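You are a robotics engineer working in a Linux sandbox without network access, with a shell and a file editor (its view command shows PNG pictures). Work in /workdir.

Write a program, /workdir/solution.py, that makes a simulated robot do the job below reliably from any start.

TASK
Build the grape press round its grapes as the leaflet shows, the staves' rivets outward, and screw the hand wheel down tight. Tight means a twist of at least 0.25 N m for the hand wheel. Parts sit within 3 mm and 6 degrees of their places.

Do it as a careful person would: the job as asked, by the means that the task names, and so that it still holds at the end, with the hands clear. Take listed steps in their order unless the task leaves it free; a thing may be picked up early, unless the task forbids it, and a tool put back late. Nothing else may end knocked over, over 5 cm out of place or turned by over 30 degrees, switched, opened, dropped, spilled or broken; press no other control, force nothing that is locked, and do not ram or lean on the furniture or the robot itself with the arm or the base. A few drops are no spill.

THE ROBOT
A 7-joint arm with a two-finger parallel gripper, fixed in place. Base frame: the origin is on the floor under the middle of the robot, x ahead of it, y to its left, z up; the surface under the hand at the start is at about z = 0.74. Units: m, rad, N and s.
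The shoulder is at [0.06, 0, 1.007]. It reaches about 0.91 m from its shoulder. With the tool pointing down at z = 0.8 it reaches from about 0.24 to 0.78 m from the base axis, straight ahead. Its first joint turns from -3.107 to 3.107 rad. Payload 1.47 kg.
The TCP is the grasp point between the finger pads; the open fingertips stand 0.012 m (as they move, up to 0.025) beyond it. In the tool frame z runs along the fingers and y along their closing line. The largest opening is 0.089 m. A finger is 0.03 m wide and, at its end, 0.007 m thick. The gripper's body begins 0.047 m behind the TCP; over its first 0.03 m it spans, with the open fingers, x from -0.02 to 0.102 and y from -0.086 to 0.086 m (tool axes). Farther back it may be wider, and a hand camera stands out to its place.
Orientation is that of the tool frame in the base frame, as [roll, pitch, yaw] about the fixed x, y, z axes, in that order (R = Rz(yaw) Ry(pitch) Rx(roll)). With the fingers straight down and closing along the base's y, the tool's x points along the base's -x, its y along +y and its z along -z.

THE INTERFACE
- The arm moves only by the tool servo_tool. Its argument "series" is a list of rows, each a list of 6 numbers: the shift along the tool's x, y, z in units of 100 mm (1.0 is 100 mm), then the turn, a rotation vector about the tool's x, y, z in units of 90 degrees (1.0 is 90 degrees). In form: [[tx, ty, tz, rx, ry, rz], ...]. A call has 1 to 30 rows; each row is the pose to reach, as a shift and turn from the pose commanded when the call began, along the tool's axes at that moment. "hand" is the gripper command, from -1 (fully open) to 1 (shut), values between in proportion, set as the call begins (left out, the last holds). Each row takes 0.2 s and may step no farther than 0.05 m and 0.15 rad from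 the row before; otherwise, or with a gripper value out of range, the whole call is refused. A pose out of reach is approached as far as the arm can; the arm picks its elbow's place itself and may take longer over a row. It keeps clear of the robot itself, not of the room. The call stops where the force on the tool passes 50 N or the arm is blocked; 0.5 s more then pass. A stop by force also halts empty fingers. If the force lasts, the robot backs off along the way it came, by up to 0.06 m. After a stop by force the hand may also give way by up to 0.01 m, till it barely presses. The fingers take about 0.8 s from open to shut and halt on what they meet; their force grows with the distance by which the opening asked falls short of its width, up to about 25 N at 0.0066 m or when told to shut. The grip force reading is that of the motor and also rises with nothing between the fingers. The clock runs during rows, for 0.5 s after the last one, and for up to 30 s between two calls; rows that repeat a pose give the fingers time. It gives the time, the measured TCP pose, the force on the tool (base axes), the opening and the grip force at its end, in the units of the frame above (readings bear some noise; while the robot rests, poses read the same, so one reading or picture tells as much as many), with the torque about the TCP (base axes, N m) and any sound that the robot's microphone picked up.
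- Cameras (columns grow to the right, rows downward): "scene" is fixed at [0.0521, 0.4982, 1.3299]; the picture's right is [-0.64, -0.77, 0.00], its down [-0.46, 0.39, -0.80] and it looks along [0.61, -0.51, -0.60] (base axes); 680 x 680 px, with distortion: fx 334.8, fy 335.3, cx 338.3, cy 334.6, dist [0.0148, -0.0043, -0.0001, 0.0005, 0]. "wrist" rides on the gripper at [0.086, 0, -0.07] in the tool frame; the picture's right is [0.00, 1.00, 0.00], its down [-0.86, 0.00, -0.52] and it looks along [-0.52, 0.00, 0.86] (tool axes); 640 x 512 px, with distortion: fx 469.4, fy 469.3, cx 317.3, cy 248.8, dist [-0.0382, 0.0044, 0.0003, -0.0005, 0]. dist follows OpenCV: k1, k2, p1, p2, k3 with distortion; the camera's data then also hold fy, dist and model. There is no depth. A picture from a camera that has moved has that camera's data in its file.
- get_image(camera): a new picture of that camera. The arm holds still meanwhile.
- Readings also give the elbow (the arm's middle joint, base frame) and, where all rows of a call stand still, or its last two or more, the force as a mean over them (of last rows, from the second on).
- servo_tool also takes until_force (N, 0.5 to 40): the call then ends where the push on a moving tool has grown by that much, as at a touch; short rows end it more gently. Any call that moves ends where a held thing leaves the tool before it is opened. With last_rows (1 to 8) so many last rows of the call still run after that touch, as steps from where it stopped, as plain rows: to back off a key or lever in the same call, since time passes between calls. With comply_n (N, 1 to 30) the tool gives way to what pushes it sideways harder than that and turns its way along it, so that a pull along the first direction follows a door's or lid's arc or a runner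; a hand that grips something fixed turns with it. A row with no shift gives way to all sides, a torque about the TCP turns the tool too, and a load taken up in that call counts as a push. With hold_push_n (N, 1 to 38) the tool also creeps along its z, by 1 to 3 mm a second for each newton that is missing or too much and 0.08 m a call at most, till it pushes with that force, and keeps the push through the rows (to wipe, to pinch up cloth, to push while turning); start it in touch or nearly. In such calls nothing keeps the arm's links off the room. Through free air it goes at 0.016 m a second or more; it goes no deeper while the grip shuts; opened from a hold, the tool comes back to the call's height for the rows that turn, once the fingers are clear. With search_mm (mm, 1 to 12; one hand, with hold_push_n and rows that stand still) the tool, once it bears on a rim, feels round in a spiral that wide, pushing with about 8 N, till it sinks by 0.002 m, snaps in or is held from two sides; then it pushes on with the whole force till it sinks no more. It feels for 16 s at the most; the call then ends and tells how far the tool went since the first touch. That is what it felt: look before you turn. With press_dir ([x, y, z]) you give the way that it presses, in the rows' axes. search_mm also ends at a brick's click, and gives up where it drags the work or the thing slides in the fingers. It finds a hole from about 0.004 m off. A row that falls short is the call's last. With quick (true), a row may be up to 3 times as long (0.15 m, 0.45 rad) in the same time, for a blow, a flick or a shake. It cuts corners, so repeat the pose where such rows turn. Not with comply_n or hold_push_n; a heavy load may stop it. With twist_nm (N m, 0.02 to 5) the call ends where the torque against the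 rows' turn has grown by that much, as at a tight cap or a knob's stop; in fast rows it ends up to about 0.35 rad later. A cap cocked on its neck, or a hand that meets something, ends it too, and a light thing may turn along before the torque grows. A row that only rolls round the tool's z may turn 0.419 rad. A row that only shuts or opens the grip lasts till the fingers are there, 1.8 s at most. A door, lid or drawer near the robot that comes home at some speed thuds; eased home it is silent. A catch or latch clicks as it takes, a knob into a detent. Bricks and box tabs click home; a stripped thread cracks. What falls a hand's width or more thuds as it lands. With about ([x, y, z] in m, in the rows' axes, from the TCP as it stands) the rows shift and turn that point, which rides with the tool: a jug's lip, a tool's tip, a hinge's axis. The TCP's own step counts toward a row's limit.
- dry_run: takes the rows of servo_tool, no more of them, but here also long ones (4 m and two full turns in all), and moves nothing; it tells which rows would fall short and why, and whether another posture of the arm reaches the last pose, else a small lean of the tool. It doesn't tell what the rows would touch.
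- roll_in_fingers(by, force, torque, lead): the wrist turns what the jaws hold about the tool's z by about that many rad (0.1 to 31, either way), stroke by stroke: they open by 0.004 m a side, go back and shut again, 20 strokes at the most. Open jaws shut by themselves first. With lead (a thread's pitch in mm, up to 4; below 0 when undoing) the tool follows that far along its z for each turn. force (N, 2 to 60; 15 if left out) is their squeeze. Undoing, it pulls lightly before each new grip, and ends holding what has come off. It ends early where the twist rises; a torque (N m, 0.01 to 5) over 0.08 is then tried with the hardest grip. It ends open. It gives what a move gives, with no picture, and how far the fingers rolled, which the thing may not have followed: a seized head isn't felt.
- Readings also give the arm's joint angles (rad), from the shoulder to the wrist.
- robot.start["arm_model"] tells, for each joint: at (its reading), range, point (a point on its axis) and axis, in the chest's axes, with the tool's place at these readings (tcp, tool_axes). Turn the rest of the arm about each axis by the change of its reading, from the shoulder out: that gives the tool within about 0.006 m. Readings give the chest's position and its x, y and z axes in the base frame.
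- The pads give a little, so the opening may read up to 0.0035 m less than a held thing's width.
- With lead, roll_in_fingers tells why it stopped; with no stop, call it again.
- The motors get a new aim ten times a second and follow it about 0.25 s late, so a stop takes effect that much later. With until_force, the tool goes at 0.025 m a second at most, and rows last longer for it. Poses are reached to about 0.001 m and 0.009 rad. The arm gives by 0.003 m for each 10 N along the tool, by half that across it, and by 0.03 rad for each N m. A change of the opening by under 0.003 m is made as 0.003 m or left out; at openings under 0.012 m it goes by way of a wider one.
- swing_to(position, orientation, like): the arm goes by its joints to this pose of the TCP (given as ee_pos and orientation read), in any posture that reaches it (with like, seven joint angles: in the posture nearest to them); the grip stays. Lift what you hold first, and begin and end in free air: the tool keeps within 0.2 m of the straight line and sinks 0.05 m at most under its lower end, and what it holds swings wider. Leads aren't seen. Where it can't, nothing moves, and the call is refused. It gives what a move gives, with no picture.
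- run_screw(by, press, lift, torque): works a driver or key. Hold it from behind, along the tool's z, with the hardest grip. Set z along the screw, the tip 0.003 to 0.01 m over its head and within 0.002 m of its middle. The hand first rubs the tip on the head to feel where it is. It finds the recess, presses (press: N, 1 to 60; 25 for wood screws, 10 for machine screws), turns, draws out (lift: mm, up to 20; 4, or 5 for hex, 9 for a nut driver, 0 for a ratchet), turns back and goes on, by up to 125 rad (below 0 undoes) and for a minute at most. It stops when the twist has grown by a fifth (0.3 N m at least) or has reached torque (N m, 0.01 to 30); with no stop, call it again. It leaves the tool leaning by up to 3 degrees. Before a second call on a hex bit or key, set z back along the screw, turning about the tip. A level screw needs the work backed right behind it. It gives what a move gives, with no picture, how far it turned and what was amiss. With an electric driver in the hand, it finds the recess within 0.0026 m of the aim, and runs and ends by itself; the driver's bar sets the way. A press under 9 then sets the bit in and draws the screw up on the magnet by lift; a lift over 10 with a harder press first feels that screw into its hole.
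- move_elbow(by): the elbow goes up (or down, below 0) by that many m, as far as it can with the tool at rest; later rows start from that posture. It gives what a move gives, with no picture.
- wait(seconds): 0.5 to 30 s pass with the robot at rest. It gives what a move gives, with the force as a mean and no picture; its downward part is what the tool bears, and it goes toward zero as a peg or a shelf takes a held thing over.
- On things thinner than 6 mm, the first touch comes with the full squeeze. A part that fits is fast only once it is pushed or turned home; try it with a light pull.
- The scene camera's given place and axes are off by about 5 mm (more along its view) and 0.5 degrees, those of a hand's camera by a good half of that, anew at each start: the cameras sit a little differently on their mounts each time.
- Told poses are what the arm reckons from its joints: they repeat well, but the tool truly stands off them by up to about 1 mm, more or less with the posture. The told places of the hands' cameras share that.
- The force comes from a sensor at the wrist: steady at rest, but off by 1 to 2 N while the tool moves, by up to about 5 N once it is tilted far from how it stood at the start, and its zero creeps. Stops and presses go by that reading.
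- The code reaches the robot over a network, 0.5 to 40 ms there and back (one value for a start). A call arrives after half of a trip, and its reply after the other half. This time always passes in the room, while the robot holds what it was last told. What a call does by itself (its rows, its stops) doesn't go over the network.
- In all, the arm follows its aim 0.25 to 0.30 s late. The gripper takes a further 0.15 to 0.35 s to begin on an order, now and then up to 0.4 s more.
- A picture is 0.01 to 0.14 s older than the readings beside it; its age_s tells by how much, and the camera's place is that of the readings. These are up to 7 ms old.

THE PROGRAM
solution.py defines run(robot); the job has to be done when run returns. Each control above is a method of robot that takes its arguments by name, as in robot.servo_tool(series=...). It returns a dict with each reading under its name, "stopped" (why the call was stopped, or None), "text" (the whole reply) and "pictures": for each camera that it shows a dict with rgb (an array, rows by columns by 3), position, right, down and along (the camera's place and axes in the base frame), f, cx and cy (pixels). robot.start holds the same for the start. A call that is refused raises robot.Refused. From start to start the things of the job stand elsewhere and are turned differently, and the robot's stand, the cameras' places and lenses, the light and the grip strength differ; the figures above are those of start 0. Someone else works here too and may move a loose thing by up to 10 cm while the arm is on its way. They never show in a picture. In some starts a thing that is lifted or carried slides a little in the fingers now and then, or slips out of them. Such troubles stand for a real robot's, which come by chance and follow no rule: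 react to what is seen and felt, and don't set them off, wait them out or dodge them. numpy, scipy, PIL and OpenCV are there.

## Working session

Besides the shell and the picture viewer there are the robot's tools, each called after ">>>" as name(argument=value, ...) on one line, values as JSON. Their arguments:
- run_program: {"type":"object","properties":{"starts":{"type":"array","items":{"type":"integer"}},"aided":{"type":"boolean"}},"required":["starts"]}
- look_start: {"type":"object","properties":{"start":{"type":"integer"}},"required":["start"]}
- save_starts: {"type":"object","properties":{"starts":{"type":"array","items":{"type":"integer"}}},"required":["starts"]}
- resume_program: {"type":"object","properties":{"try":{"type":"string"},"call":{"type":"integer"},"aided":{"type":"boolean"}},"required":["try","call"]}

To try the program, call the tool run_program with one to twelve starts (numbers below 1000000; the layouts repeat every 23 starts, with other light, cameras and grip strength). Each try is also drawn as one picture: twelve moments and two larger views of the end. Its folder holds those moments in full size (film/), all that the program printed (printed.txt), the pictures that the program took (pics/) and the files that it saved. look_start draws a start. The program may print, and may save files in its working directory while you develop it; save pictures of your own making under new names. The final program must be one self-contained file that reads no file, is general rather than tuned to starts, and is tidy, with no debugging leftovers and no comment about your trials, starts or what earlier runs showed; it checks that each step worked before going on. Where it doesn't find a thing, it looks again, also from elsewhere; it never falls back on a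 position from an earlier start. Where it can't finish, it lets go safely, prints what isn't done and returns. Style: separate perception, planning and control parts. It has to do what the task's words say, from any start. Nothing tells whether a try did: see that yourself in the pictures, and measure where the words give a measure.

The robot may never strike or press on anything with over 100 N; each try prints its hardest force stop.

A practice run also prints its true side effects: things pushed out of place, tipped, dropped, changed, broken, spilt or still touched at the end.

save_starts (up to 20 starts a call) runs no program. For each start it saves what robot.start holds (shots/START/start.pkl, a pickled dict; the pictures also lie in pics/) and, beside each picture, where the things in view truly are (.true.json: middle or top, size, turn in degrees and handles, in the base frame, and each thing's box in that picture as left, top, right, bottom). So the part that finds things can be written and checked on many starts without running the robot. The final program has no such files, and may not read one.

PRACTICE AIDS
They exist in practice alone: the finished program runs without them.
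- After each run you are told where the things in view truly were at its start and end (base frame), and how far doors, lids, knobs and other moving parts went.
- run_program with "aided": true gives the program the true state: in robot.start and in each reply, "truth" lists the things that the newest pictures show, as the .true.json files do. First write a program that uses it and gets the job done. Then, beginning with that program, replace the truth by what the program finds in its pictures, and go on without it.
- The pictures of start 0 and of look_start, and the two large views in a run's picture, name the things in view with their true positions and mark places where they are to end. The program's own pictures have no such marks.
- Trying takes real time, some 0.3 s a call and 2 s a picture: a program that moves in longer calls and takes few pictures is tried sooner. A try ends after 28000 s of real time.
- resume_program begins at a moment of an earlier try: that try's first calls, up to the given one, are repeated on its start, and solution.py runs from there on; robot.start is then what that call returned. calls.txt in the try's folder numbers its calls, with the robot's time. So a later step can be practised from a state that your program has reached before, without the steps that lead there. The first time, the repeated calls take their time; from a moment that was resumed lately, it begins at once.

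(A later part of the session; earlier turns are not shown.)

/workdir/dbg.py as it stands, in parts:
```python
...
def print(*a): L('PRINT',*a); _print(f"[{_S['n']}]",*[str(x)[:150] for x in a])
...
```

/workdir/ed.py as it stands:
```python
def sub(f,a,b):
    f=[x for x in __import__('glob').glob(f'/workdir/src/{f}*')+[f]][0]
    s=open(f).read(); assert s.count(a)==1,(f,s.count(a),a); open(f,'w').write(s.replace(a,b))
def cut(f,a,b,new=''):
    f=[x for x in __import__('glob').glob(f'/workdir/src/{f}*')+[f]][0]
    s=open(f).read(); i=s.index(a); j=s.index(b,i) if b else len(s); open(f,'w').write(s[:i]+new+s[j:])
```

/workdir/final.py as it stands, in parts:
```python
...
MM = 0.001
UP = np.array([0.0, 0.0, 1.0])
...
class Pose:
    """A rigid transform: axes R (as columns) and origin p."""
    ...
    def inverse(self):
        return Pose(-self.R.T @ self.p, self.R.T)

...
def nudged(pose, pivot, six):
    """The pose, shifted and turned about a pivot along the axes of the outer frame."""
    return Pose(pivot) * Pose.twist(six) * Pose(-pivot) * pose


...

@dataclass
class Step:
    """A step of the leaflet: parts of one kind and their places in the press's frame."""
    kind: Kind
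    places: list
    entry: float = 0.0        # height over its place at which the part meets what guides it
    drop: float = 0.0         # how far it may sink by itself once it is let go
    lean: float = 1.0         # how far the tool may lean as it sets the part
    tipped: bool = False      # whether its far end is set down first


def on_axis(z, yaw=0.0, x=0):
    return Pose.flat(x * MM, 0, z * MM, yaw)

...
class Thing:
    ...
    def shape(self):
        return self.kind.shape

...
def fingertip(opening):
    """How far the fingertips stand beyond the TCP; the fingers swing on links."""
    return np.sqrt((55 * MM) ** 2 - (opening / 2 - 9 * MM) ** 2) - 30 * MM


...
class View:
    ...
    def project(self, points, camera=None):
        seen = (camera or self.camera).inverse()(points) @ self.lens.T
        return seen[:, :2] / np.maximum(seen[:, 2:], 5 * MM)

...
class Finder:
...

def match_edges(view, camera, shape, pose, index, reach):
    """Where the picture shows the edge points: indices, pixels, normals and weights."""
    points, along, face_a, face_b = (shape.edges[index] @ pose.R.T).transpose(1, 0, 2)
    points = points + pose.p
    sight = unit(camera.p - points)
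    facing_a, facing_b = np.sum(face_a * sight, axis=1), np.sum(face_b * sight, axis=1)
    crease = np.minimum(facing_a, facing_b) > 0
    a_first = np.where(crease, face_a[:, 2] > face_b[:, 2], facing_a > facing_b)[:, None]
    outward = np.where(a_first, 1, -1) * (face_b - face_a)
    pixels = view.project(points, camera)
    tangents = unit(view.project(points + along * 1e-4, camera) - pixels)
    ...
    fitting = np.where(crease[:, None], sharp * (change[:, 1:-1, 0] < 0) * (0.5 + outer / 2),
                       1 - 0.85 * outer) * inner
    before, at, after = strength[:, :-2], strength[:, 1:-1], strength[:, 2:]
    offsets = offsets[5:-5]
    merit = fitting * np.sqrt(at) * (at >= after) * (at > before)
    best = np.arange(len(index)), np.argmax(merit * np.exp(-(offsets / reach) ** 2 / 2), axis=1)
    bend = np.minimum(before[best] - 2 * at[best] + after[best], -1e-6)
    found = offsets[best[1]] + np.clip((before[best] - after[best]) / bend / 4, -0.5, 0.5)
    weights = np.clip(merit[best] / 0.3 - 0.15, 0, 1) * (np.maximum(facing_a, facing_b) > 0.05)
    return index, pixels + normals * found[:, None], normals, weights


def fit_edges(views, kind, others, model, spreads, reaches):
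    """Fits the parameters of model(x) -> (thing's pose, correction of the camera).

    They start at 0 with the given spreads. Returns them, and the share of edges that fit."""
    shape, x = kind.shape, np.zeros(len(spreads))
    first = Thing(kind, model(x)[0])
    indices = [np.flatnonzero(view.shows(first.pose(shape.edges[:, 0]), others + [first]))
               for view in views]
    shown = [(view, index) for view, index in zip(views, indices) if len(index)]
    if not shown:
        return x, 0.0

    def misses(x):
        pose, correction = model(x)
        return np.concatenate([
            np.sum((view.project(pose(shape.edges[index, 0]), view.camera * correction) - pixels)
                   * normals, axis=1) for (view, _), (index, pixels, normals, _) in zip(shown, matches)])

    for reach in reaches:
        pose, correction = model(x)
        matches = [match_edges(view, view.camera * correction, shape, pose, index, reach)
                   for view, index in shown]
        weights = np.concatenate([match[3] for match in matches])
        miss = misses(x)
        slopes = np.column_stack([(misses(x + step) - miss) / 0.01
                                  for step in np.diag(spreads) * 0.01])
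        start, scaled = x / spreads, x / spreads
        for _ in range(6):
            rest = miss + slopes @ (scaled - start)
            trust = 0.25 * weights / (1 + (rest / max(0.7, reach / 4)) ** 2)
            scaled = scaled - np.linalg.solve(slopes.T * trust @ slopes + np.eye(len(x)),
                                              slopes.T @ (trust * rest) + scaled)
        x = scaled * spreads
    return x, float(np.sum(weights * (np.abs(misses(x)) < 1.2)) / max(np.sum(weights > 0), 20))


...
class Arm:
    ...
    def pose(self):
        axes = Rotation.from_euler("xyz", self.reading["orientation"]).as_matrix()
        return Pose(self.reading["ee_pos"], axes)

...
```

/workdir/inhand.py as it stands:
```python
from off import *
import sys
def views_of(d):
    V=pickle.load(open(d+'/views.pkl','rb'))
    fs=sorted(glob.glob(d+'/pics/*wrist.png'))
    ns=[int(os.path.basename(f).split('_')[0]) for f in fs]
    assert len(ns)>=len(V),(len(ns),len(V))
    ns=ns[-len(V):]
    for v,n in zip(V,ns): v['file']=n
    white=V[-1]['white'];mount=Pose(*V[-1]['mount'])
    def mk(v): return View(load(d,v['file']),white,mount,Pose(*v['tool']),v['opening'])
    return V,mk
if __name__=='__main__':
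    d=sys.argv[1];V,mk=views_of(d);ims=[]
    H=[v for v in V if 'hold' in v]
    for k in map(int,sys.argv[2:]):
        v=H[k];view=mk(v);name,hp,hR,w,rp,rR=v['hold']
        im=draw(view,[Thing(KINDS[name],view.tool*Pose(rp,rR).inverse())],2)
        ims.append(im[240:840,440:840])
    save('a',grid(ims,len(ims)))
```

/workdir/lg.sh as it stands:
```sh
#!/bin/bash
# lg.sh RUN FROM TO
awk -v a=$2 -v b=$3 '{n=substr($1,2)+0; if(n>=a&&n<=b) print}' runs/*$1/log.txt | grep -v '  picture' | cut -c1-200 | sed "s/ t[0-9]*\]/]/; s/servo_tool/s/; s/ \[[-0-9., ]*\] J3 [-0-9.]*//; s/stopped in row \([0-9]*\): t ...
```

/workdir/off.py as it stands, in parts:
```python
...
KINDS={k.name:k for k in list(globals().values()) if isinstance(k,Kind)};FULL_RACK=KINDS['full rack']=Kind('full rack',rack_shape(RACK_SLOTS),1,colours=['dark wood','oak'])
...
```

View /workdir/v/a.png

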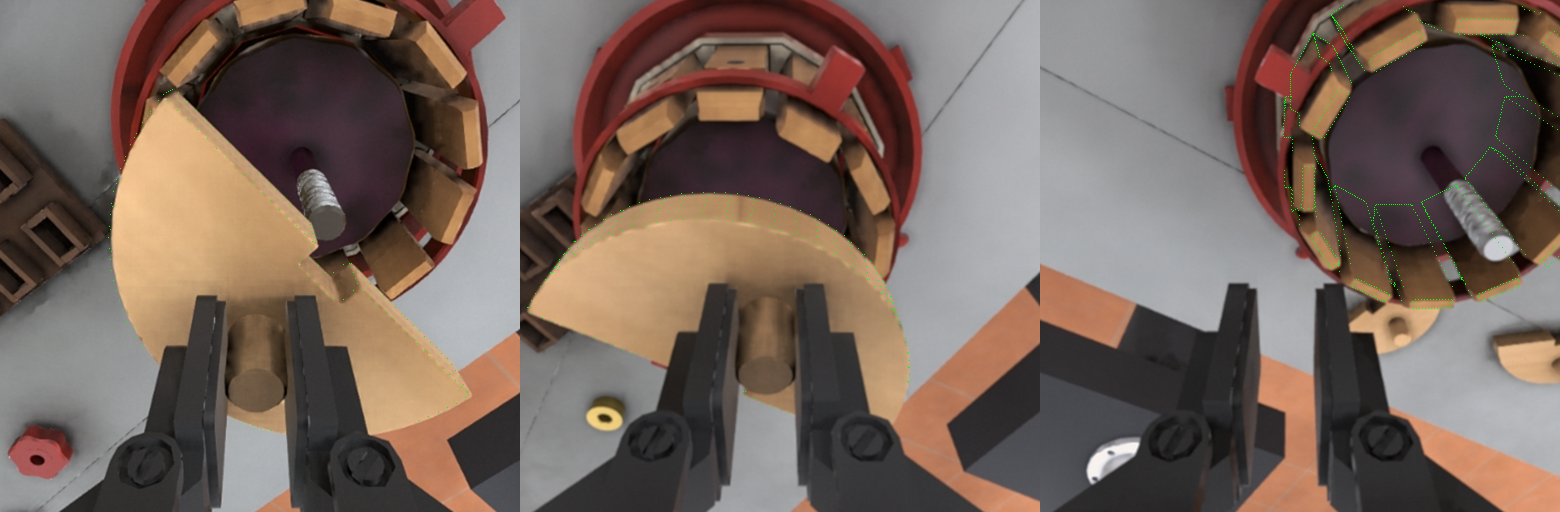

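```bash
cd /workdir
for k in 'stave' 'hoop' 'half plate' 'dark block' 'cross block' 'washer' 'hand wheel'; do echo "== $k"; grep -h -A9 height_over runs/019_*/log.txt | grep "refine $k" | sed 's/.*fit //; s/ [0-9.]*s$//; s/, /,/g' | if [ "$k" = stave ]; then sort | awk 'NR<7||NR%15==0'; else cat; fi | paste - - -; done; grep -h 'refine hand wheel' runs/019_*/log.txt | grep ',18[0-9]\.' | cut -c1-120;  grep -h height_over runs/019_start*/log.txt | awk '{printf "%s ",$4}'
```

```text
== stave
0.29 d[0.5,0.6,0.4]r[-0.5,-0.6,0.2]	0.34 d[1.3,1.2,0.0]r[-0.8,1.6,-1.0]	0.37 d[-1.2,-0.6,-0.2]r[-0.5,0.5,-0.2]
0.38 d[-0.5,-0.2,0.3]r[0.7,-0.8,0.9]	0.38 d[0.7,1.6,0.0]r[-1.1,0.9,0.1]	0.39 d[0.3,-0.3,0.1]r[-0.3,0.1,-0.7]
0.46 d[1.1,0.3,-0.1]r[1.3,-0.3,0.6]	0.52 d[0.9,0.3,0.2]r[0.2,1.1,0.1]	0.57 d[-1.1,-0.5,0.2]r[-0.7,-0.3,0.0]
0.61 d[0.0,0.5,0.0]r[-0.5,1.0,-0.4]	0.64 d[0.4,0.8,0.1]r[0.1,1.0,0.0]	0.72 d[0.9,0.6,-0.3]r[0.6,-1.1,0.3]
== hoop
0.53 d[1.5,-2.5,2.7]r[-0.7,-0.5,1.2]	0.66 d[-0.1,1.0,-0.8]r[-0.3,0.9,1.3]	0.52 d[-1.2,0.7,0.1]r[-0.3,-0.1,-1.0]
0.66 d[-1.2,-1.6,-0.8]r[0.5,1.1,-1.4]	0.53 d[0.6,1.1,0.3]r[-0.1,-0.0,-0.2]	0.56 d[-0.1,1.6,-0.1]r[-0.4,0.1,-0.1]
0.62 d[0.1,-2.2,1.2]r[0.0,-0.2,-0.3]	0.66 d[0.4,-0.3,-1.2]r[0.0,0.9,-1.0]	
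== half plate
0.67 d[0.6,-0.1,0.0]r[-0.1,-0.0,-0.4]	0.61 d[-0.8,-0.3,-0.2]r[0.0,0.1,0.2]	0.75 d[0.5,0.6,0.0]r[-0.0,-0.1,0.0]
0.54 d[0.5,-0.7,-0.0]r[0.2,-0.1,0.1]	0.53 d[0.3,0.5,0.0]r[0.0,-0.3,0.0]	0.37 d[0.4,0.2,0.5]r[-0.3,-0.1,-0.5]
0.70 d[0.6,-0.6,-0.6]r[-0.1,-0.3,-0.3]	0.55 d[-0.5,-0.2,0.9]r[-0.1,-0.0,-0.1]	0.78 d[-0.2,0.0,0.4]r[-0.1,-0.0,0.0]
0.71 d[0.0,0.2,0.1]r[0.1,0.1,-1.2]	0.73 d[1.3,0.1,-0.1]r[-0.3,-0.3,-0.3]	
== dark block
0.52 d[0.4,0.5,-0.5]r[0.1,0.1,-0.0]	0.43 d[-0.1,0.2,-0.0]r[0.4,-0.5,-0.3]	0.52 d[0.1,2.0,-0.2]r[0.9,0.0,0.5]
0.56 d[-0.3,1.6,0.1]r[0.1,0.5,0.4]	0.38 d[-0.2,-0.9,-0.5]r[0.2,0.1,0.5]	0.27 d[-0.4,0.8,-0.2]r[0.1,-0.1,0.2]
0.58 d[-0.7,1.6,-0.5]r[-0.1,0.4,-0.2]	0.59 d[-0.1,-0.4,-0.5]r[-0.0,-0.0,0.3]	0.54 d[-0.2,-0.3,-0.4]r[-0.2,0.0,0.3]
0.53 d[-0.0,1.8,-0.2]r[0.5,-0.5,0.4]		
== cross block
0.72 d[0.1,0.3,0.3]r[-0.1,-0.2,0.2]	0.67 d[1.0,-0.3,0.4]r[0.0,-0.1,0.1]	0.66 d[0.5,0.0,0.3]r[0.0,-0.0,-0.1]
0.77 d[-0.9,-0.3,0.0]r[-0.2,-0.2,-0.0]	0.69 d[0.2,-0.5,0.6]r[-0.1,0.0,0.1]	
== washer
0.56 d[0.9,0.1,0.4]r[0.2,0.1,-0.0]	0.75 d[-0.0,-0.6,0.8]r[-0.0,0.0,-0.0]	0.70 d[1.6,-1.3,0.8]r[0.0,0.1,-0.1]
0.73 d[-0.2,-0.3,0.1]r[0.0,-0.2,0.0]	0.62 d[0.2,-0.0,0.7]r[-0.1,0.0,0.0]	
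== hand wheel
0.70 d[-0.7,-0.4,-0.6]r[-0.0,-0.8,-8.9]	0.41 d[-0.1,-0.3,0.7]r[0.2,0.2,0.4]	0.67 d[-1.2,-0.6,-1.1]r[-0.4,-0.5,-7.1]
0.41 d[-0.1,0.3,0.1]r[0.1,-0.2,-1.0]	0.48 d[-0.0,-0.2,0.7]r[-0.1,0.2,-0.5]	
[384 t848] refine hand wheel (448.7,150.4,181.9,-8.8,t0.8) fit 0.70 d[-0.7, -0.4, -0.6]r[-0.0, -0.8, -8.9] 0.0s
[351 t794] refine hand wheel (549.5,-0.0,183.2,0.3,t0.3) fit 0.41 d[-0.1, -0.3, 0.7]r[0.2, 0.2, 0.4] 0.0s
[358 t831] refine hand wheel (550.1,99.0,181.4,-7.1,t0.6) fit 0.67 d[-1.2, -0.6, -1.1]r[-0.4, -0.5, -7.1] 0.0s
[383 t838] refine hand wheel (600.2,99.9,182.6,59.0,t0.2) fit 0.41 d[-0.1, 0.3, 0.1]r[0.1, -0.2, -1.0] 0.0s
[380 t848] refine hand wheel (551.5,50.8,183.2,59.5,t0.2) fit 0.48 d[-0.0, -0.2, 0.7]r[-0.1, 0.2, -0.5] 0.0s
0.1 0.1 0.0 0.1 -0.2 18.0 0.2 18.6 -0.0 -0.5 -0.1 -0.3 19.0 0.2 0.0 0.4 0.4 39.3 0.3 -0.2 0.2 0.6 0.1 13.2 0.3 0.1 0.1 -0.1 0.1 19.2 -0.2 0.1 0.0 0.0 0.0 0.0 0.0 -0.1 0.1 0.3 0.0 0.1 0.5 0.5 9.9 18.8 -0.2 0.1 19.6 0.2 0.0 -0.3 19.4 0.1 -0.2 0.1 0.3 -0.3 0.2 0.0 0.3 37.7 37.6 37.6 -0.2 0.1 -0.1 0.0 -0.0 0.1 -0.3 -0.2 0.5 0.0 -0.1 20.1 -0.5 -0.2 -0.2 0.3 0.3 -0.3 -0.1 0.5 11.0 0.1 18.8 -0.0 18.1 0.5 -0.2 0.1 0.1 -0.1 0.1 0.2 0.2 0.3 -0.1 -0.1 -0.1 0.6 0.1 0.2 0.2 0.6 11.9 -0.1 0.1 0.1 0.1 0.3 18.7 0.3 18.8 0.3 18.9 -0.3 18.3 0.6 0.1 -0.2 18.5 0.0 0.4 39.4 37.6 39.4 37.3 37.5 37.2 18.8 -0.0 0.1 18.6 -0.5 0.0 0.1 18.4 -0.3 0.1 18.4 0.2 18.0 0.1 0.1 0.0 0.2 -0.6 0.2 18.6 -0.1 18.8 -0.4 -0.0 0.1 0.0 -0.1 0.1 18.8 8.7 0.2 -0.2 19.2 -0.8 -0.1 0.0 -0.4 -0.0 -0.5 0.4 0.2 0.4 9.9 
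```

```bash
cd /workdir && python3 - <<'E'
from ed import *
sub('c','''    weights = np.clip(merit[best] / 0.3 - 0.15, 0, 1) * (np.maximum(facing_a, facing_b) > 0.05)
    return index, pixels + normals * found[:, None], normals, weights
''','''    seen = np.maximum(facing_a, facing_b) > 0.05
    weights = np.clip(merit[best] / 0.3 - 0.15, 0, 1) * seen
    return Matches(index, pixels + normals * found[:, None], normals, weights,
                   seen & (~crease | (weights > 0)))
''')
sub('c','''def match_edges(view, camera, shape, pose, index, reach):
    """Where the picture shows the edge points: indices, pixels, normals and weights."""
''','''@dataclass
class Matches:
    """Where a picture shows some of a shape's edge points."""
    index: np.ndarray
    pixels: np.ndarray
    normals: np.ndarray
    weights: np.ndarray
    due: np.ndarray           # which of the edges ought to show


def match_edges(view, camera, shape, pose, index, reach):
    """Looks across each edge, up to reach pixels either way, for a step that fits it."""
''')
sub('c','''    They start at 0 with the given spreads. Returns them, and the share of edges that fit."""''',
'''    They start at 0 with the given spreads. Returns them and the fit: the share of edges that
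    lie right, among those that tell most about the worst confirmed parameter."""''')
sub('c','''            np.sum((view.project(pose(shape.edges[index, 0]), view.camera * correction) - pixels)
                   * normals, axis=1) for (view, _), (index, pixels, normals, _) in zip(shown, matches)])
''','''            np.sum((view.project(pose(shape.edges[index, 0]), view.camera * correction)
                    - match.pixels) * match.normals, axis=1)
            for (view, index), match in zip(shown, matches)])
''')
sub('c','np.concatenate([match[3] for match in matches])','np.concatenate([match.weights for match in matches])')
sub('c','''    return x, float(np.sum(weights * (np.abs(misses(x)) < 1.2)) / max(np.sum(weights > 0), 20))
''','''    telling = slopes[np.concatenate([match.due for match in matches])] ** 2
    right = slopes[(weights > 0) & (np.abs(misses(x)) < 1.2)] ** 2
    return x, float(np.min((right.sum(axis=0) + 1) / (telling.sum(axis=0) + 1))) * (len(right) > 9)
''')
sub('c','''    index: np.ndarray
''','')
sub('c','Matches(index, pixels','Matches(pixels')
E
cat > t5.py <<'E'
from inhand import *
import collections
firm=np.array([0.7*MM,0.4*MM,0.5*MM,0.01,0.015,0.01])
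def fitted(view,kind,hold,width,six,spreads,reaches):
    piv=UP*(fingertip(width)-10*MM);g=nudged(hold.inverse(),piv,np.array(six,float))
    def model(x): return view.tool*nudged(g,piv,x),Pose()
    x,fit=fit_edges([view],kind,[],model,spreads,reaches);return x,fit
R=collections.defaultdict(list)
for d in sorted(glob.glob('runs/019_*')):
    V,mk=views_of(d)
    for v in V:
        if 'hold' not in v: continue
        name,hp,hR,w,rp,rR=v['hold'];view=mk(v)
        R[name].append([fitted(view,KINDS[name],Pose(hp,hR),w,six,firm,(8,5,3,2))[1] for six in ([0]*6,(0,0,.003,0,0,0),(0,0,-.006,0,0,0),(.004,0,0,0,0,0),(0,0,0,0,.06,0),(0,0,0,0,-.12,0))])
for k,a in R.items():
    a=np.array(a);print(k,len(a),'right',np.percentile(a[:,0],[0,10,50,100]).round(2),'wrong med',np.median(a[:,1:],0).round(2),'max',a[:,1:].max(0).round(2))
E
OMP_NUM_THREADS=1 timeout 500 python3 t5.py
```

```text
stave 96 right [0.11 0.16 0.31 0.94] wrong med [0.29 0.28 0.13 0.04 0.03] max [0.69 0.57 0.49 0.44 0.16]
hoop 8 right [0.34 0.34 0.46 0.52] wrong med [0.4  0.05 0.23 0.2  0.17] max [0.59 0.23 0.42 0.26 0.29]
half plate 23 right [0.12 0.66 0.77 0.99] wrong med [0.35 0.12 0.28 0.65 0.33] max [0.85 0.32 0.85 0.78 0.5 ]
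dark block 10 right [0.19 0.27 0.62 0.93] wrong med [0.15 0.15 0.04 0.38 0.13] max [0.28 0.2  0.17 0.69 0.18]
cross block 5 right [0.5  0.61 0.82 0.91] wrong med [0.3  0.   0.26 0.64 0.19] max [0.5  0.21 0.44 0.76 0.26]
washer 5 right [0.2  0.26 0.45 0.58] wrong med [0.14 0.21 0.   0.4  0.35] max [0.16 0.24 0.32 0.51 0.4 ]
hand wheel 7 right [0.57 0.6  0.65 0.75] wrong med [0.47 0.21 0.3  0.38 0.35] max [0.61 0.23 0.42 0.5  0.4 ]
```

```bash
cd /workdir && ls && wc -l src/*.py && cat build.sh
```

```text
__pycache__
build.sh
collect.py
data.py
dbg.py
ed.py
exp2head.py
exp3head.py
explib.py
final.py
inhand.py
lg.sh
m0.npy
meas.py
mont.py
mont2.py
off.py
pics
runs
shots
show.py
solution.py
src
start0
start0model.py
t2.py
t3.py
t4.py
t5.py
t_plan.py
t_survey.py
v
vt.py
  219 src/a_geometry.py
  268 src/b_parts.py
  357 src/c_perception.py
  119 src/d_kinematics.py
  269 src/e_planning.py
  104 src/f_control.py
  168 src/g_scout.py
  171 src/h_job.py
 1675 total
#!/bin/bash
cd /workdir; cat src/[a-h]_*.py > final.py
if [ "$1" = final ]; then cp final.py solution.py; else cat final.py dbg.py $1 > solution.py; fi
python3 -m py_compile solution.py && wc -l final.py
```

```bash
cd /workdir && cat src/a_geometry.py src/b_parts.py
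```

```text
"""Builds the grape press: staves, hoop, half plates, blocks, washer and hand wheel."""
from dataclasses import dataclass, replace
from functools import cached_property, lru_cache
from itertools import islice, product

import cv2
import numpy as np
from scipy.spatial import ConvexHull
from scipy.spatial.transform import Rotation

MM = 0.001
UP = np.array([0.0, 0.0, 1.0])


# ======================================================================================
# Geometry
# ======================================================================================

def turn(vector):
    return Rotation.from_rotvec(vector).as_matrix()


def turn_vector(matrix):
    return Rotation.from_matrix(matrix).as_rotvec()


def wrap(angle, period=2 * np.pi):
    return (angle + period / 2) % period - period / 2


def heading(angle):
    return np.array([np.cos(angle), np.sin(angle), 0.0])


def unit(vectors):
    return vectors / np.maximum(np.linalg.norm(vectors, axis=-1, keepdims=True), 1e-12)


class Pose:
    """A rigid transform: axes R (as columns) and origin p."""

    def __init__(self, p=(0, 0, 0), R=None):
        self.p = np.array(p, float)
        self.R = np.eye(3) if R is None else np.array(R, float)

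    @staticmethod
    def flat(x, y, z, yaw=0.0):
        return Pose((x, y, z), turn(UP * yaw))

    @staticmethod
    def twist(six):
        return Pose(six[:3], turn(six[3:]))

    def __mul__(self, other):
        return Pose(self.R @ other.p + self.p, self.R @ other.R)

    def __call__(self, points):
        return np.asarray(points, float) @ self.R.T + self.p

    def inverse(self):
        return Pose(-self.R.T @ self.p, self.R.T)

    def shifted(self, shift):
        return Pose(self.p + shift, self.R)

    def raised(self, height):
        return self.shifted(UP * height)

    @property
    def yaw(self):
        return float(np.arctan2(self.R[1, 0], self.R[0, 0]))

    @property
    def tilt(self):
        return float(np.arccos(min(1.0, abs(self.R[2, 2]))))


def nudged(pose, pivot, six):
    """The pose, shifted and turned about a pivot along the axes of the outer frame."""
    return Pose(pivot) * Pose.twist(six) * Pose(-pivot) * pose


def between(start, goal, share):
    return Pose(start.p + (goal.p - start.p) * share,
                turn(turn_vector(goal.R @ start.R.T) * share) @ start.R)


def near(pose, other, distance, angle):
    return (np.linalg.norm(pose.p - other.p) < distance
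            and np.linalg.norm(turn_vector(pose.R @ other.R.T)) < angle)


def circle(radius, count=36, centre=(0, 0), phase=0.0):
    angles = phase + np.arange(count) * 2 * np.pi / count
    return np.column_stack([np.cos(angles), np.sin(angles)]) * radius + centre


def rectangle(x0, x1, y0, y1):
    return np.array([[x0, y0], [x1, y0], [x1, y1], [x0, y1]], float)


def turned(outline, angle):
    return outline @ turn(UP * angle)[:2, :2].T


def level(outline, z):
    return np.column_stack([outline, np.full(len(outline), z)])


class Solid:
    """A convex body, given by its corners."""

    def __init__(self, corners, colour=None):
        hull = ConvexHull(corners)
        _, first = np.unique(hull.equations.round(5), axis=0, return_index=True)
        self.corners = np.asarray(corners, float)[hull.vertices]
        self.planes = hull.equations[first]
        self.colour = colour

    def distance(self, points):
        """Distance to the farthest face plane; negative inside."""
        return (self.planes[:, :3] @ np.atleast_2d(points).T + self.planes[:, 3:]).max(axis=0)

    def hides(self, points, eye, margin):
        """Whether the sight lines from eye to points cross the body, grown by margin."""
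        at_eye = self.planes[:, :3] @ eye + self.planes[:, 3] - margin
        slope = (points - eye) @ self.planes[:, :3].T
        crossing = -at_eye / np.where(np.abs(slope) < 1e-12, 1e-12, slope)
        enter = np.where(slope < 0, crossing, 0.0).max(axis=1)
        leave = np.where(slope >= 0, crossing, 1.0).min(axis=1)
        return enter < np.minimum(leave, 1.0)


class Shape:
    """A thing in its own frame: coloured convex bodies, and points along its edges.

    Its measures are given in millimetres and kept in metres. What is added takes the colour
    that is set at the time, and covers what was added before when seen from above."""

    def __init__(self, colour=None):
        self.colour = colour
        self.solids = []
        self.edges = np.zeros((0, 4, 3))      # point, direction, normals of the two faces
        self.edge_colours = np.zeros(0, object)

    def add_edge(self, a, b, normal_a, normal_b, spacing=3):
        a, b = np.array(a) * MM, np.array(b) * MM
        count = max(1, int(np.linalg.norm(b - a) / (spacing * MM)))
        rows = [[a + (b - a) * (k + 0.5) / count, unit(b - a), normal_a, normal_b]
                for k in range(count)]
        self.edges = np.concatenate([self.edges, np.array(rows, float)])
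        self.edge_colours = np.append(self.edge_colours, [self.colour] * count)

    def add_rim(self, outline, z, facing=1, spacing=3):
        """The edge of a level face; the outline runs anticlockwise round the material."""
        for a, b in zip(outline, np.roll(outline, -1, axis=0)):
            self.add_edge([*a, z], [*b, z], UP * facing, unit(np.cross([*(b - a), 0], UP)), spacing)

    def add_walls(self, outline, z0, z1):
        """The two rims of an upright wall and the edges between them."""
        self.add_rim(outline, z1)
        self.add_rim(outline, z0, facing=-1)
        steps = np.roll(outline, -1, axis=0) - outline
        normals = unit(np.column_stack([steps[:, 1], -steps[:, 0], np.zeros(len(steps))]))
        for k, corner in enumerate(outline):
            if np.cross(normals[k - 1], normals[k])[2] > 0:
                self.add_edge([*corner, z0], [*corner, z1], normals[k - 1], normals[k])

    def add_hull(self, *corners):
        self.solids.append(Solid(np.vstack(corners) * MM, self.colour))

    def add_body(self, outline, z0, z1):
        self.add_hull(level(outline, z0), level(outline, z1))

    def add_prism(self, outline, z0, z1):
        self.add_body(outline, z0, z1)
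        self.add_walls(outline, z0, z1)

    def add_shape(self, other, pose):
        edges = other.edges @ pose.R.T
        edges[:, 0] += pose.p
        self.edges = np.concatenate([self.edges, edges])
        self.edge_colours = np.append(self.edge_colours, other.edge_colours)
        self.solids += [Solid(pose(solid.corners), solid.colour) for solid in other.solids]

    @cached_property
    def corners(self):
        return np.vstack([solid.corners for solid in self.solids])

    @cached_property
    def middle(self):
        return (self.corners.min(axis=0) + self.corners.max(axis=0)) / 2

    @cached_property
    def half_size(self):
        return np.ptp(self.corners, axis=0) / 2

    @cached_property
    def radius(self):
        return float(np.linalg.norm(self.corners - self.middle, axis=1).max())

    @lru_cache(maxsize=None)
    def surface(self, spacing):
        """Points all over the bodies' faces."""
        points = []
        for solid in self.solids:
            for a, b, c in solid.corners[ConvexHull(solid.corners).simplices]:
                count = int(np.linalg.norm([b - a, c - b, a - c], axis=1).max() / spacing) + 1
                u, v = np.array(np.triu_indices(count + 1))[..., None] / count
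                points.append(a + u * (b - a) + (1 - v) * (c - a))
        points = np.vstack(points)
        _, first = np.unique(np.round(points / spacing), axis=0, return_index=True)
        return np.vstack([self.corners, points[first]])

    def hides(self, points, eye, margin):
        return np.any([solid.hides(points, eye, margin) for solid in self.solids], axis=0)

    def distance(self, points):
        return np.min([solid.distance(points) for solid in self.solids], axis=0)


# ======================================================================================
# The parts, their places in the leaflet, and the gripper
# ======================================================================================

TABLE = 0.74
FULL_OPENING = 88.7 * MM
SOCKETS = [Pose((*heading(k * np.pi / 6)[:2] * 69 * MM, 36 * MM), turn(UP * k * np.pi / 6))
           for k in range(12)]
RACK_SLOTS = tuple(Pose((x * MM, y * MM, 12 * MM)) for y in (-29, 29) for x in (-50, 0, 50))


def press_shape():
    """The base with its grapes; the spout points along -x."""
    shape = Shape("red")
    for angle in (0, 2 * np.pi / 3, -2 * np.pi / 3):
        shape.add_body(turned(rectangle(85, 118, -12, 12), angle), 0, 5)
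    shape.add_body(rectangle(-135, -100, -5, 5), 20, 35)
    shape.add_hull(level(circle(95), 20), level(circle(108), 40), level(circle(108), 50.6))
    shape.add_rim(circle(108.1, 120), 50.6)
    shape.colour = "ivory"
    ring = circle(81 / np.cos(np.pi / 12), 12, phase=np.pi / 12)
    shape.add_body(ring, 40, 58.8)
    shape.add_rim(ring, 58.8)
    shape.colour = "purple"
    shape.add_body(circle(55, 18), 58.8, 105.5)
    shape.colour = "steel"
    shape.add_body(circle(6, 12), 105.5, 198)
    return shape


def stave_shape():
    """The rivet is on the +x side, under the shoulder."""
    shape = Shape("oak")
    body, neck = rectangle(-7, 7, -13, 13), rectangle(-7, 2.5, -13, 13)
    top = rectangle(-7, -1.5, -10, 10)
    shape.add_body(body, 0, 80)
    shape.add_hull(level(neck, 78), level(neck, 101), level(top, 110))
    shape.add_rim(body, 0, facing=-1, spacing=1.5)
    shape.add_rim(top, 110, spacing=1.5)
    for side in (-1, 1):
        for x, z0, z1 in ((-7, 0, 101), (7, 0, 80), (2.5, 81, 101)):
            shape.add_edge((x, 13 * side, z0), (x, 13 * side, z1), (np.sign(x), 0, 0), (0, side, 0),
                           spacing=5)
        shape.add_edge((3, 13 * side, 80), (7, 13 * side, 80), UP, (0, side, 0), spacing=1)
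    return shape


def rack_shape(slots=()):
    """A rack with staves in the given slots."""
    shape = Shape("dark wood")
    shape.add_prism(rectangle(-71, 71, -51, 51), 0, 12)
    for slot in RACK_SLOTS:
        shape.add_body(rectangle(-12.5, 12.5, -18.5, 18.5) + slot.p[:2] / MM, 12, 27)
    for slot in slots:
        shape.add_shape(STAVE.shape, slot)
    return shape


def on_board(outline, depth):
    """Points of the leaflet's board, which leans back along +x."""
    across, up = outline.T
    return np.column_stack([up * 0.5 + depth * 0.866, -across, up * 0.866 - depth * 0.5])


def leaflet_shape():
    shape, board = Shape(), rectangle(-210, 210, 0, 300)
    shape.add_body(rectangle(0, 190, -210, 210), 0, 4)
    shape.add_hull(on_board(board, 0), on_board(board, 4), on_board(board[2:], 4) * (1, 1, 0))
    return shape


def prints_shape():
    """The two lower rows of the leaflet's pictures."""
    shape = Shape("print")
    patches = [circle(28, 12, (x, 50)) for x in (-100, 100)]
    patches += [rectangle(x - 33, x + 33, 100, 127) for x in (-150, -50, 50, 150)]
    for patch in patches:
        shape.add_hull(on_board(patch, 0), on_board(patch, 1))
    return shape


def hoop_shape():
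    """The lugs lie along x."""
    shape = Shape("red")
    outer, inner = circle(77.7, 24), circle(73.7, 24)
    for k in range(24):
        shape.add_body(np.vstack([outer[[k - 1, k]], inner[[k - 1, k]]]), 0, 16)
    for z, facing in ((16, 1), (0, -1)):
        shape.add_rim(circle(77.5, 96), z, facing)
        shape.add_rim(circle(73.5, 96)[::-1], z, facing)
    for angle in (0, np.pi):
        shape.add_prism(turned(rectangle(76, 96, -7, 7), angle), 0, 16)
    return shape


def plate_shape():
    """The straight edge lies along y, the knob on +x."""
    shape = Shape("pale wood")
    angles = np.linspace(-1.55, 1.55, 31)
    bow = np.column_stack([np.cos(angles), np.sin(angles)]) * 59.5
    notch = np.array([[1.2, 8.4], [8.6, 8.4], [8.6, -8.4], [1.2, -8.4]])
    shape.add_body(np.vstack([bow[16:], notch[:2]])[2:], 0, 16)
    shape.add_body(np.vstack([bow[:15], notch[2:]])[np.r_[:13, 15, 16]], 0, 16)
    shape.add_body(np.vstack([bow[2:-2], notch[1:3]]), 0, 16)
    shape.add_walls(np.vstack([bow, notch]), 0, 16)
    shape.add_body(circle(8, 12, (32, 0)), 16, 37)
    return shape


def plain_shape(colour, outline, height, hole=0):
    shape = Shape(colour)
    shape.add_prism(outline, 0, height)
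    if hole:
        shape.add_rim(circle(hole, 16)[::-1], height)
        shape.add_rim(circle(hole, 16)[::-1], 0, facing=-1)
    return shape


def wheel_shape():
    """Six lobes round a hub."""
    shape = Shape("red")
    radii = 25.45 + 2 * np.cos(np.arange(48) * np.pi / 4)[:, None]
    side, top = circle(1, 48) * radii, circle(1, 48) * (radii - 1.75)
    bars = [np.r_[k - 2:k + 3, k + 22:k + 27] for k in (0, 8, 16)]
    for corners in bars + [np.arange(4, 48, 8)]:
        shape.add_hull(level(side[corners], 8.3), level(side[corners], 20.5), level(top[corners], 23))
    shape.add_body(circle(14, 12), 0, 24)
    shape.add_rim(side, 8.3, facing=-1)
    shape.add_rim(side, 20.5)
    shape.add_rim(top, 23)
    shape.add_rim(circle(6.3, 24)[::-1], 24)
    return shape


class Pinch:
    """Where the pads can take a part (millimetres): their lowest point and their closing line.

    It serves while the part's axis `up` points upward."""

    def __init__(self, point, closing, width, up=UP, cost=0.0, skews=(0,)):
        self.pose = Pose(np.array(point) * MM, np.column_stack([np.cross(closing, up), closing, up]))
        self.width, self.cost, self.skews = width * MM, cost, skews


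def round_pinches(point, width, cost=0.0):
    return [Pinch(point, heading(k * np.pi / 12), width, cost=cost) for k in range(12)]


class Kind:
    """A sort of thing. It looks the same after each of `folds` turns about its z axis."""

    def __init__(self, name, shape, folds, pinches=(), colours=None):
        self.name, self.shape, self.folds, self.pinches = name, shape, folds, pinches
        self.colours = colours or [shape.colour]


X, Y = np.eye(3)[:2]
SKEWS = (0, 0.35, -0.35, 0.7, -0.7)       # a block turns to the pads as they close

PRESS = Kind("press", press_shape(), 1, colours=["red", "purple"])
LEAFLET = Kind("leaflet", leaflet_shape(), 1)
PRINTS = Kind("leaflet's pictures", prints_shape(), 1)
RACK = Kind("rack", rack_shape(), 2)
STAVE = Kind("stave", stave_shape(), 1,
             [Pinch((-2.25, 0, 85), X, 9.5), Pinch((-2.25, 0, 91), X, 9.5, cost=0.6)])
HOOP = Kind("hoop", hoop_shape(), 2,
            [Pinch(heading(angle) * 74.7 + UP * 2.5, heading(angle), 5.5)
             for angle in np.radians([*range(30, 151, 15), *range(210, 331, 15)])])
PLATE = Kind("half plate", plate_shape(), 1,
             round_pinches((32, 0, 19), 16) + round_pinches((32, 0, 24), 16, cost=0.5))
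BLOCK = Kind("dark block", plain_shape("dark wood", rectangle(-44, 44, -12, 12), 24), 2,
             [Pinch((0, 0, 4), Y, 24, skews=SKEWS)]
             + [Pinch((x, 0, 12.3), Y, 24, cost=0.5) for x in (-28.3, 28.3)])
BRIDGE = Kind("cross block", plain_shape("pale wood", rectangle(-42, 42, -18, 18), 22, 7.5), 2,
              [Pinch((0, 0, 4), Y, 36, skews=SKEWS)]
              + [Pinch((x, 0, 4), Y, 36, cost=1.0) for x in (-20, 20)])
WASHER = Kind("washer", plain_shape("brass", circle(17.2, 32), 15, 6.8), 24,
              round_pinches((0, 0, 3), 34))
WHEEL = Kind("hand wheel", wheel_shape(), 6, round_pinches((0, 0, 3), 52))


@lru_cache(maxsize=None)
def stocked_rack(slots):
    return Kind("rack", rack_shape(slots), 1, colours=["dark wood", "oak"])


@dataclass
class Step:
    """A step of the leaflet: parts of one kind and their places in the press's frame."""
    kind: Kind
    places: list
    entry: float = 0.0        # height over its place at which the part meets what guides it
    drop: float = 0.0         # how far it may sink by itself once it is let go
    lean: float = 1.0         # how far the tool may lean as it sets the part
    tipped: bool = False      # whether its far end is set down first


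def on_axis(z, yaw=0.0, x=0):
    return Pose.flat(x * MM, 0, z * MM, yaw)


STEPS = [
    Step(STAVE, SOCKETS, entry=23 * MM, drop=12 * MM),
    Step(HOOP, [on_axis(116, np.pi / 2)], entry=30 * MM, drop=33 * MM, lean=0.25),
    Step(PLATE, [on_axis(105.5, side * np.pi / 2) for side in (1, -1)], entry=41 * MM),
    Step(BLOCK, [on_axis(121.5, np.pi / 2, x) for x in (25, -25)], drop=15 * MM, lean=0.25,
         tipped=True),
    Step(BRIDGE, [on_axis(145.5)], entry=52.5 * MM, lean=0.55),
    Step(WASHER, [on_axis(167.5)], entry=30.5 * MM, lean=0.55),
    Step(WHEEL, [on_axis(182.5)], entry=15.5 * MM, lean=0.01),
]


class Thing:
    """One thing in the room. A stave in its rack knows the rack and its slot there."""

    def __init__(self, kind, pose, rack=None, slot=None):
        self.kind, self.pose, self.rack, self.slot = kind, pose, rack, slot
        self.built_in = False

    @property
    def shape(self):
        return self.kind.shape

    @property
    def middle(self):
        return self.pose(self.shape.middle)


def fingertip(opening):
    """How far the fingertips stand beyond the TCP; the fingers swing on links."""
    return np.sqrt((55 * MM) ** 2 - (opening / 2 - 9 * MM) ** 2) - 30 * MM


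@lru_cache(maxsize=None)
def finger_shape(opening_mm):
    """Both fingers in the tool frame."""
    shape, half, tip = Shape(), opening_mm / 2, fingertip(opening_mm * MM) / MM
    for side in (-1, 1):
        def section(thickness, z):
            return level(rectangle(-15, 15, side * half, side * (half + thickness)), z)
        shape.add_hull(section(7, tip), section(7, tip - 20))
        shape.add_hull(section(7, tip - 12), section(14, tip - 22), section(20, tip - 38),
                       section(20, tip - 61))
    return shape


@lru_cache(maxsize=None)
def gripper_points(opening_mm):
    """Points all over the fingers, their links, the body and the camera, in the tool frame."""
    body, half, tip = Shape(), opening_mm / 2, fingertip(opening_mm * MM) / MM
    for side in (-1, 1):
        body.add_hull(level(rectangle(-15, 15, side * half, side * (half + 20)), tip - 38),
                      level(rectangle(-15, 15, side * half, side * (half + 42)), tip - 61),
                      level(rectangle(-15, 15, side * 10, side * max(half + 30, 48)), -77))
    body.add_body(rectangle(-20, 20, -45, 45), -77, -47)
    body.add_body(rectangle(20, 102, -25, 25), -100, -47)
    body.add_body(rectangle(-42, 42, -55, 55), -150, -77)
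    return np.vstack([finger_shape(opening_mm).surface(3 * MM), body.surface(8 * MM)])


@lru_cache(maxsize=500)
def bounds(shape, pose):
    """The lower and upper corners of an upright box round the shape."""
    corners = pose(shape.corners)
    return corners.min(axis=0), corners.max(axis=0)
```

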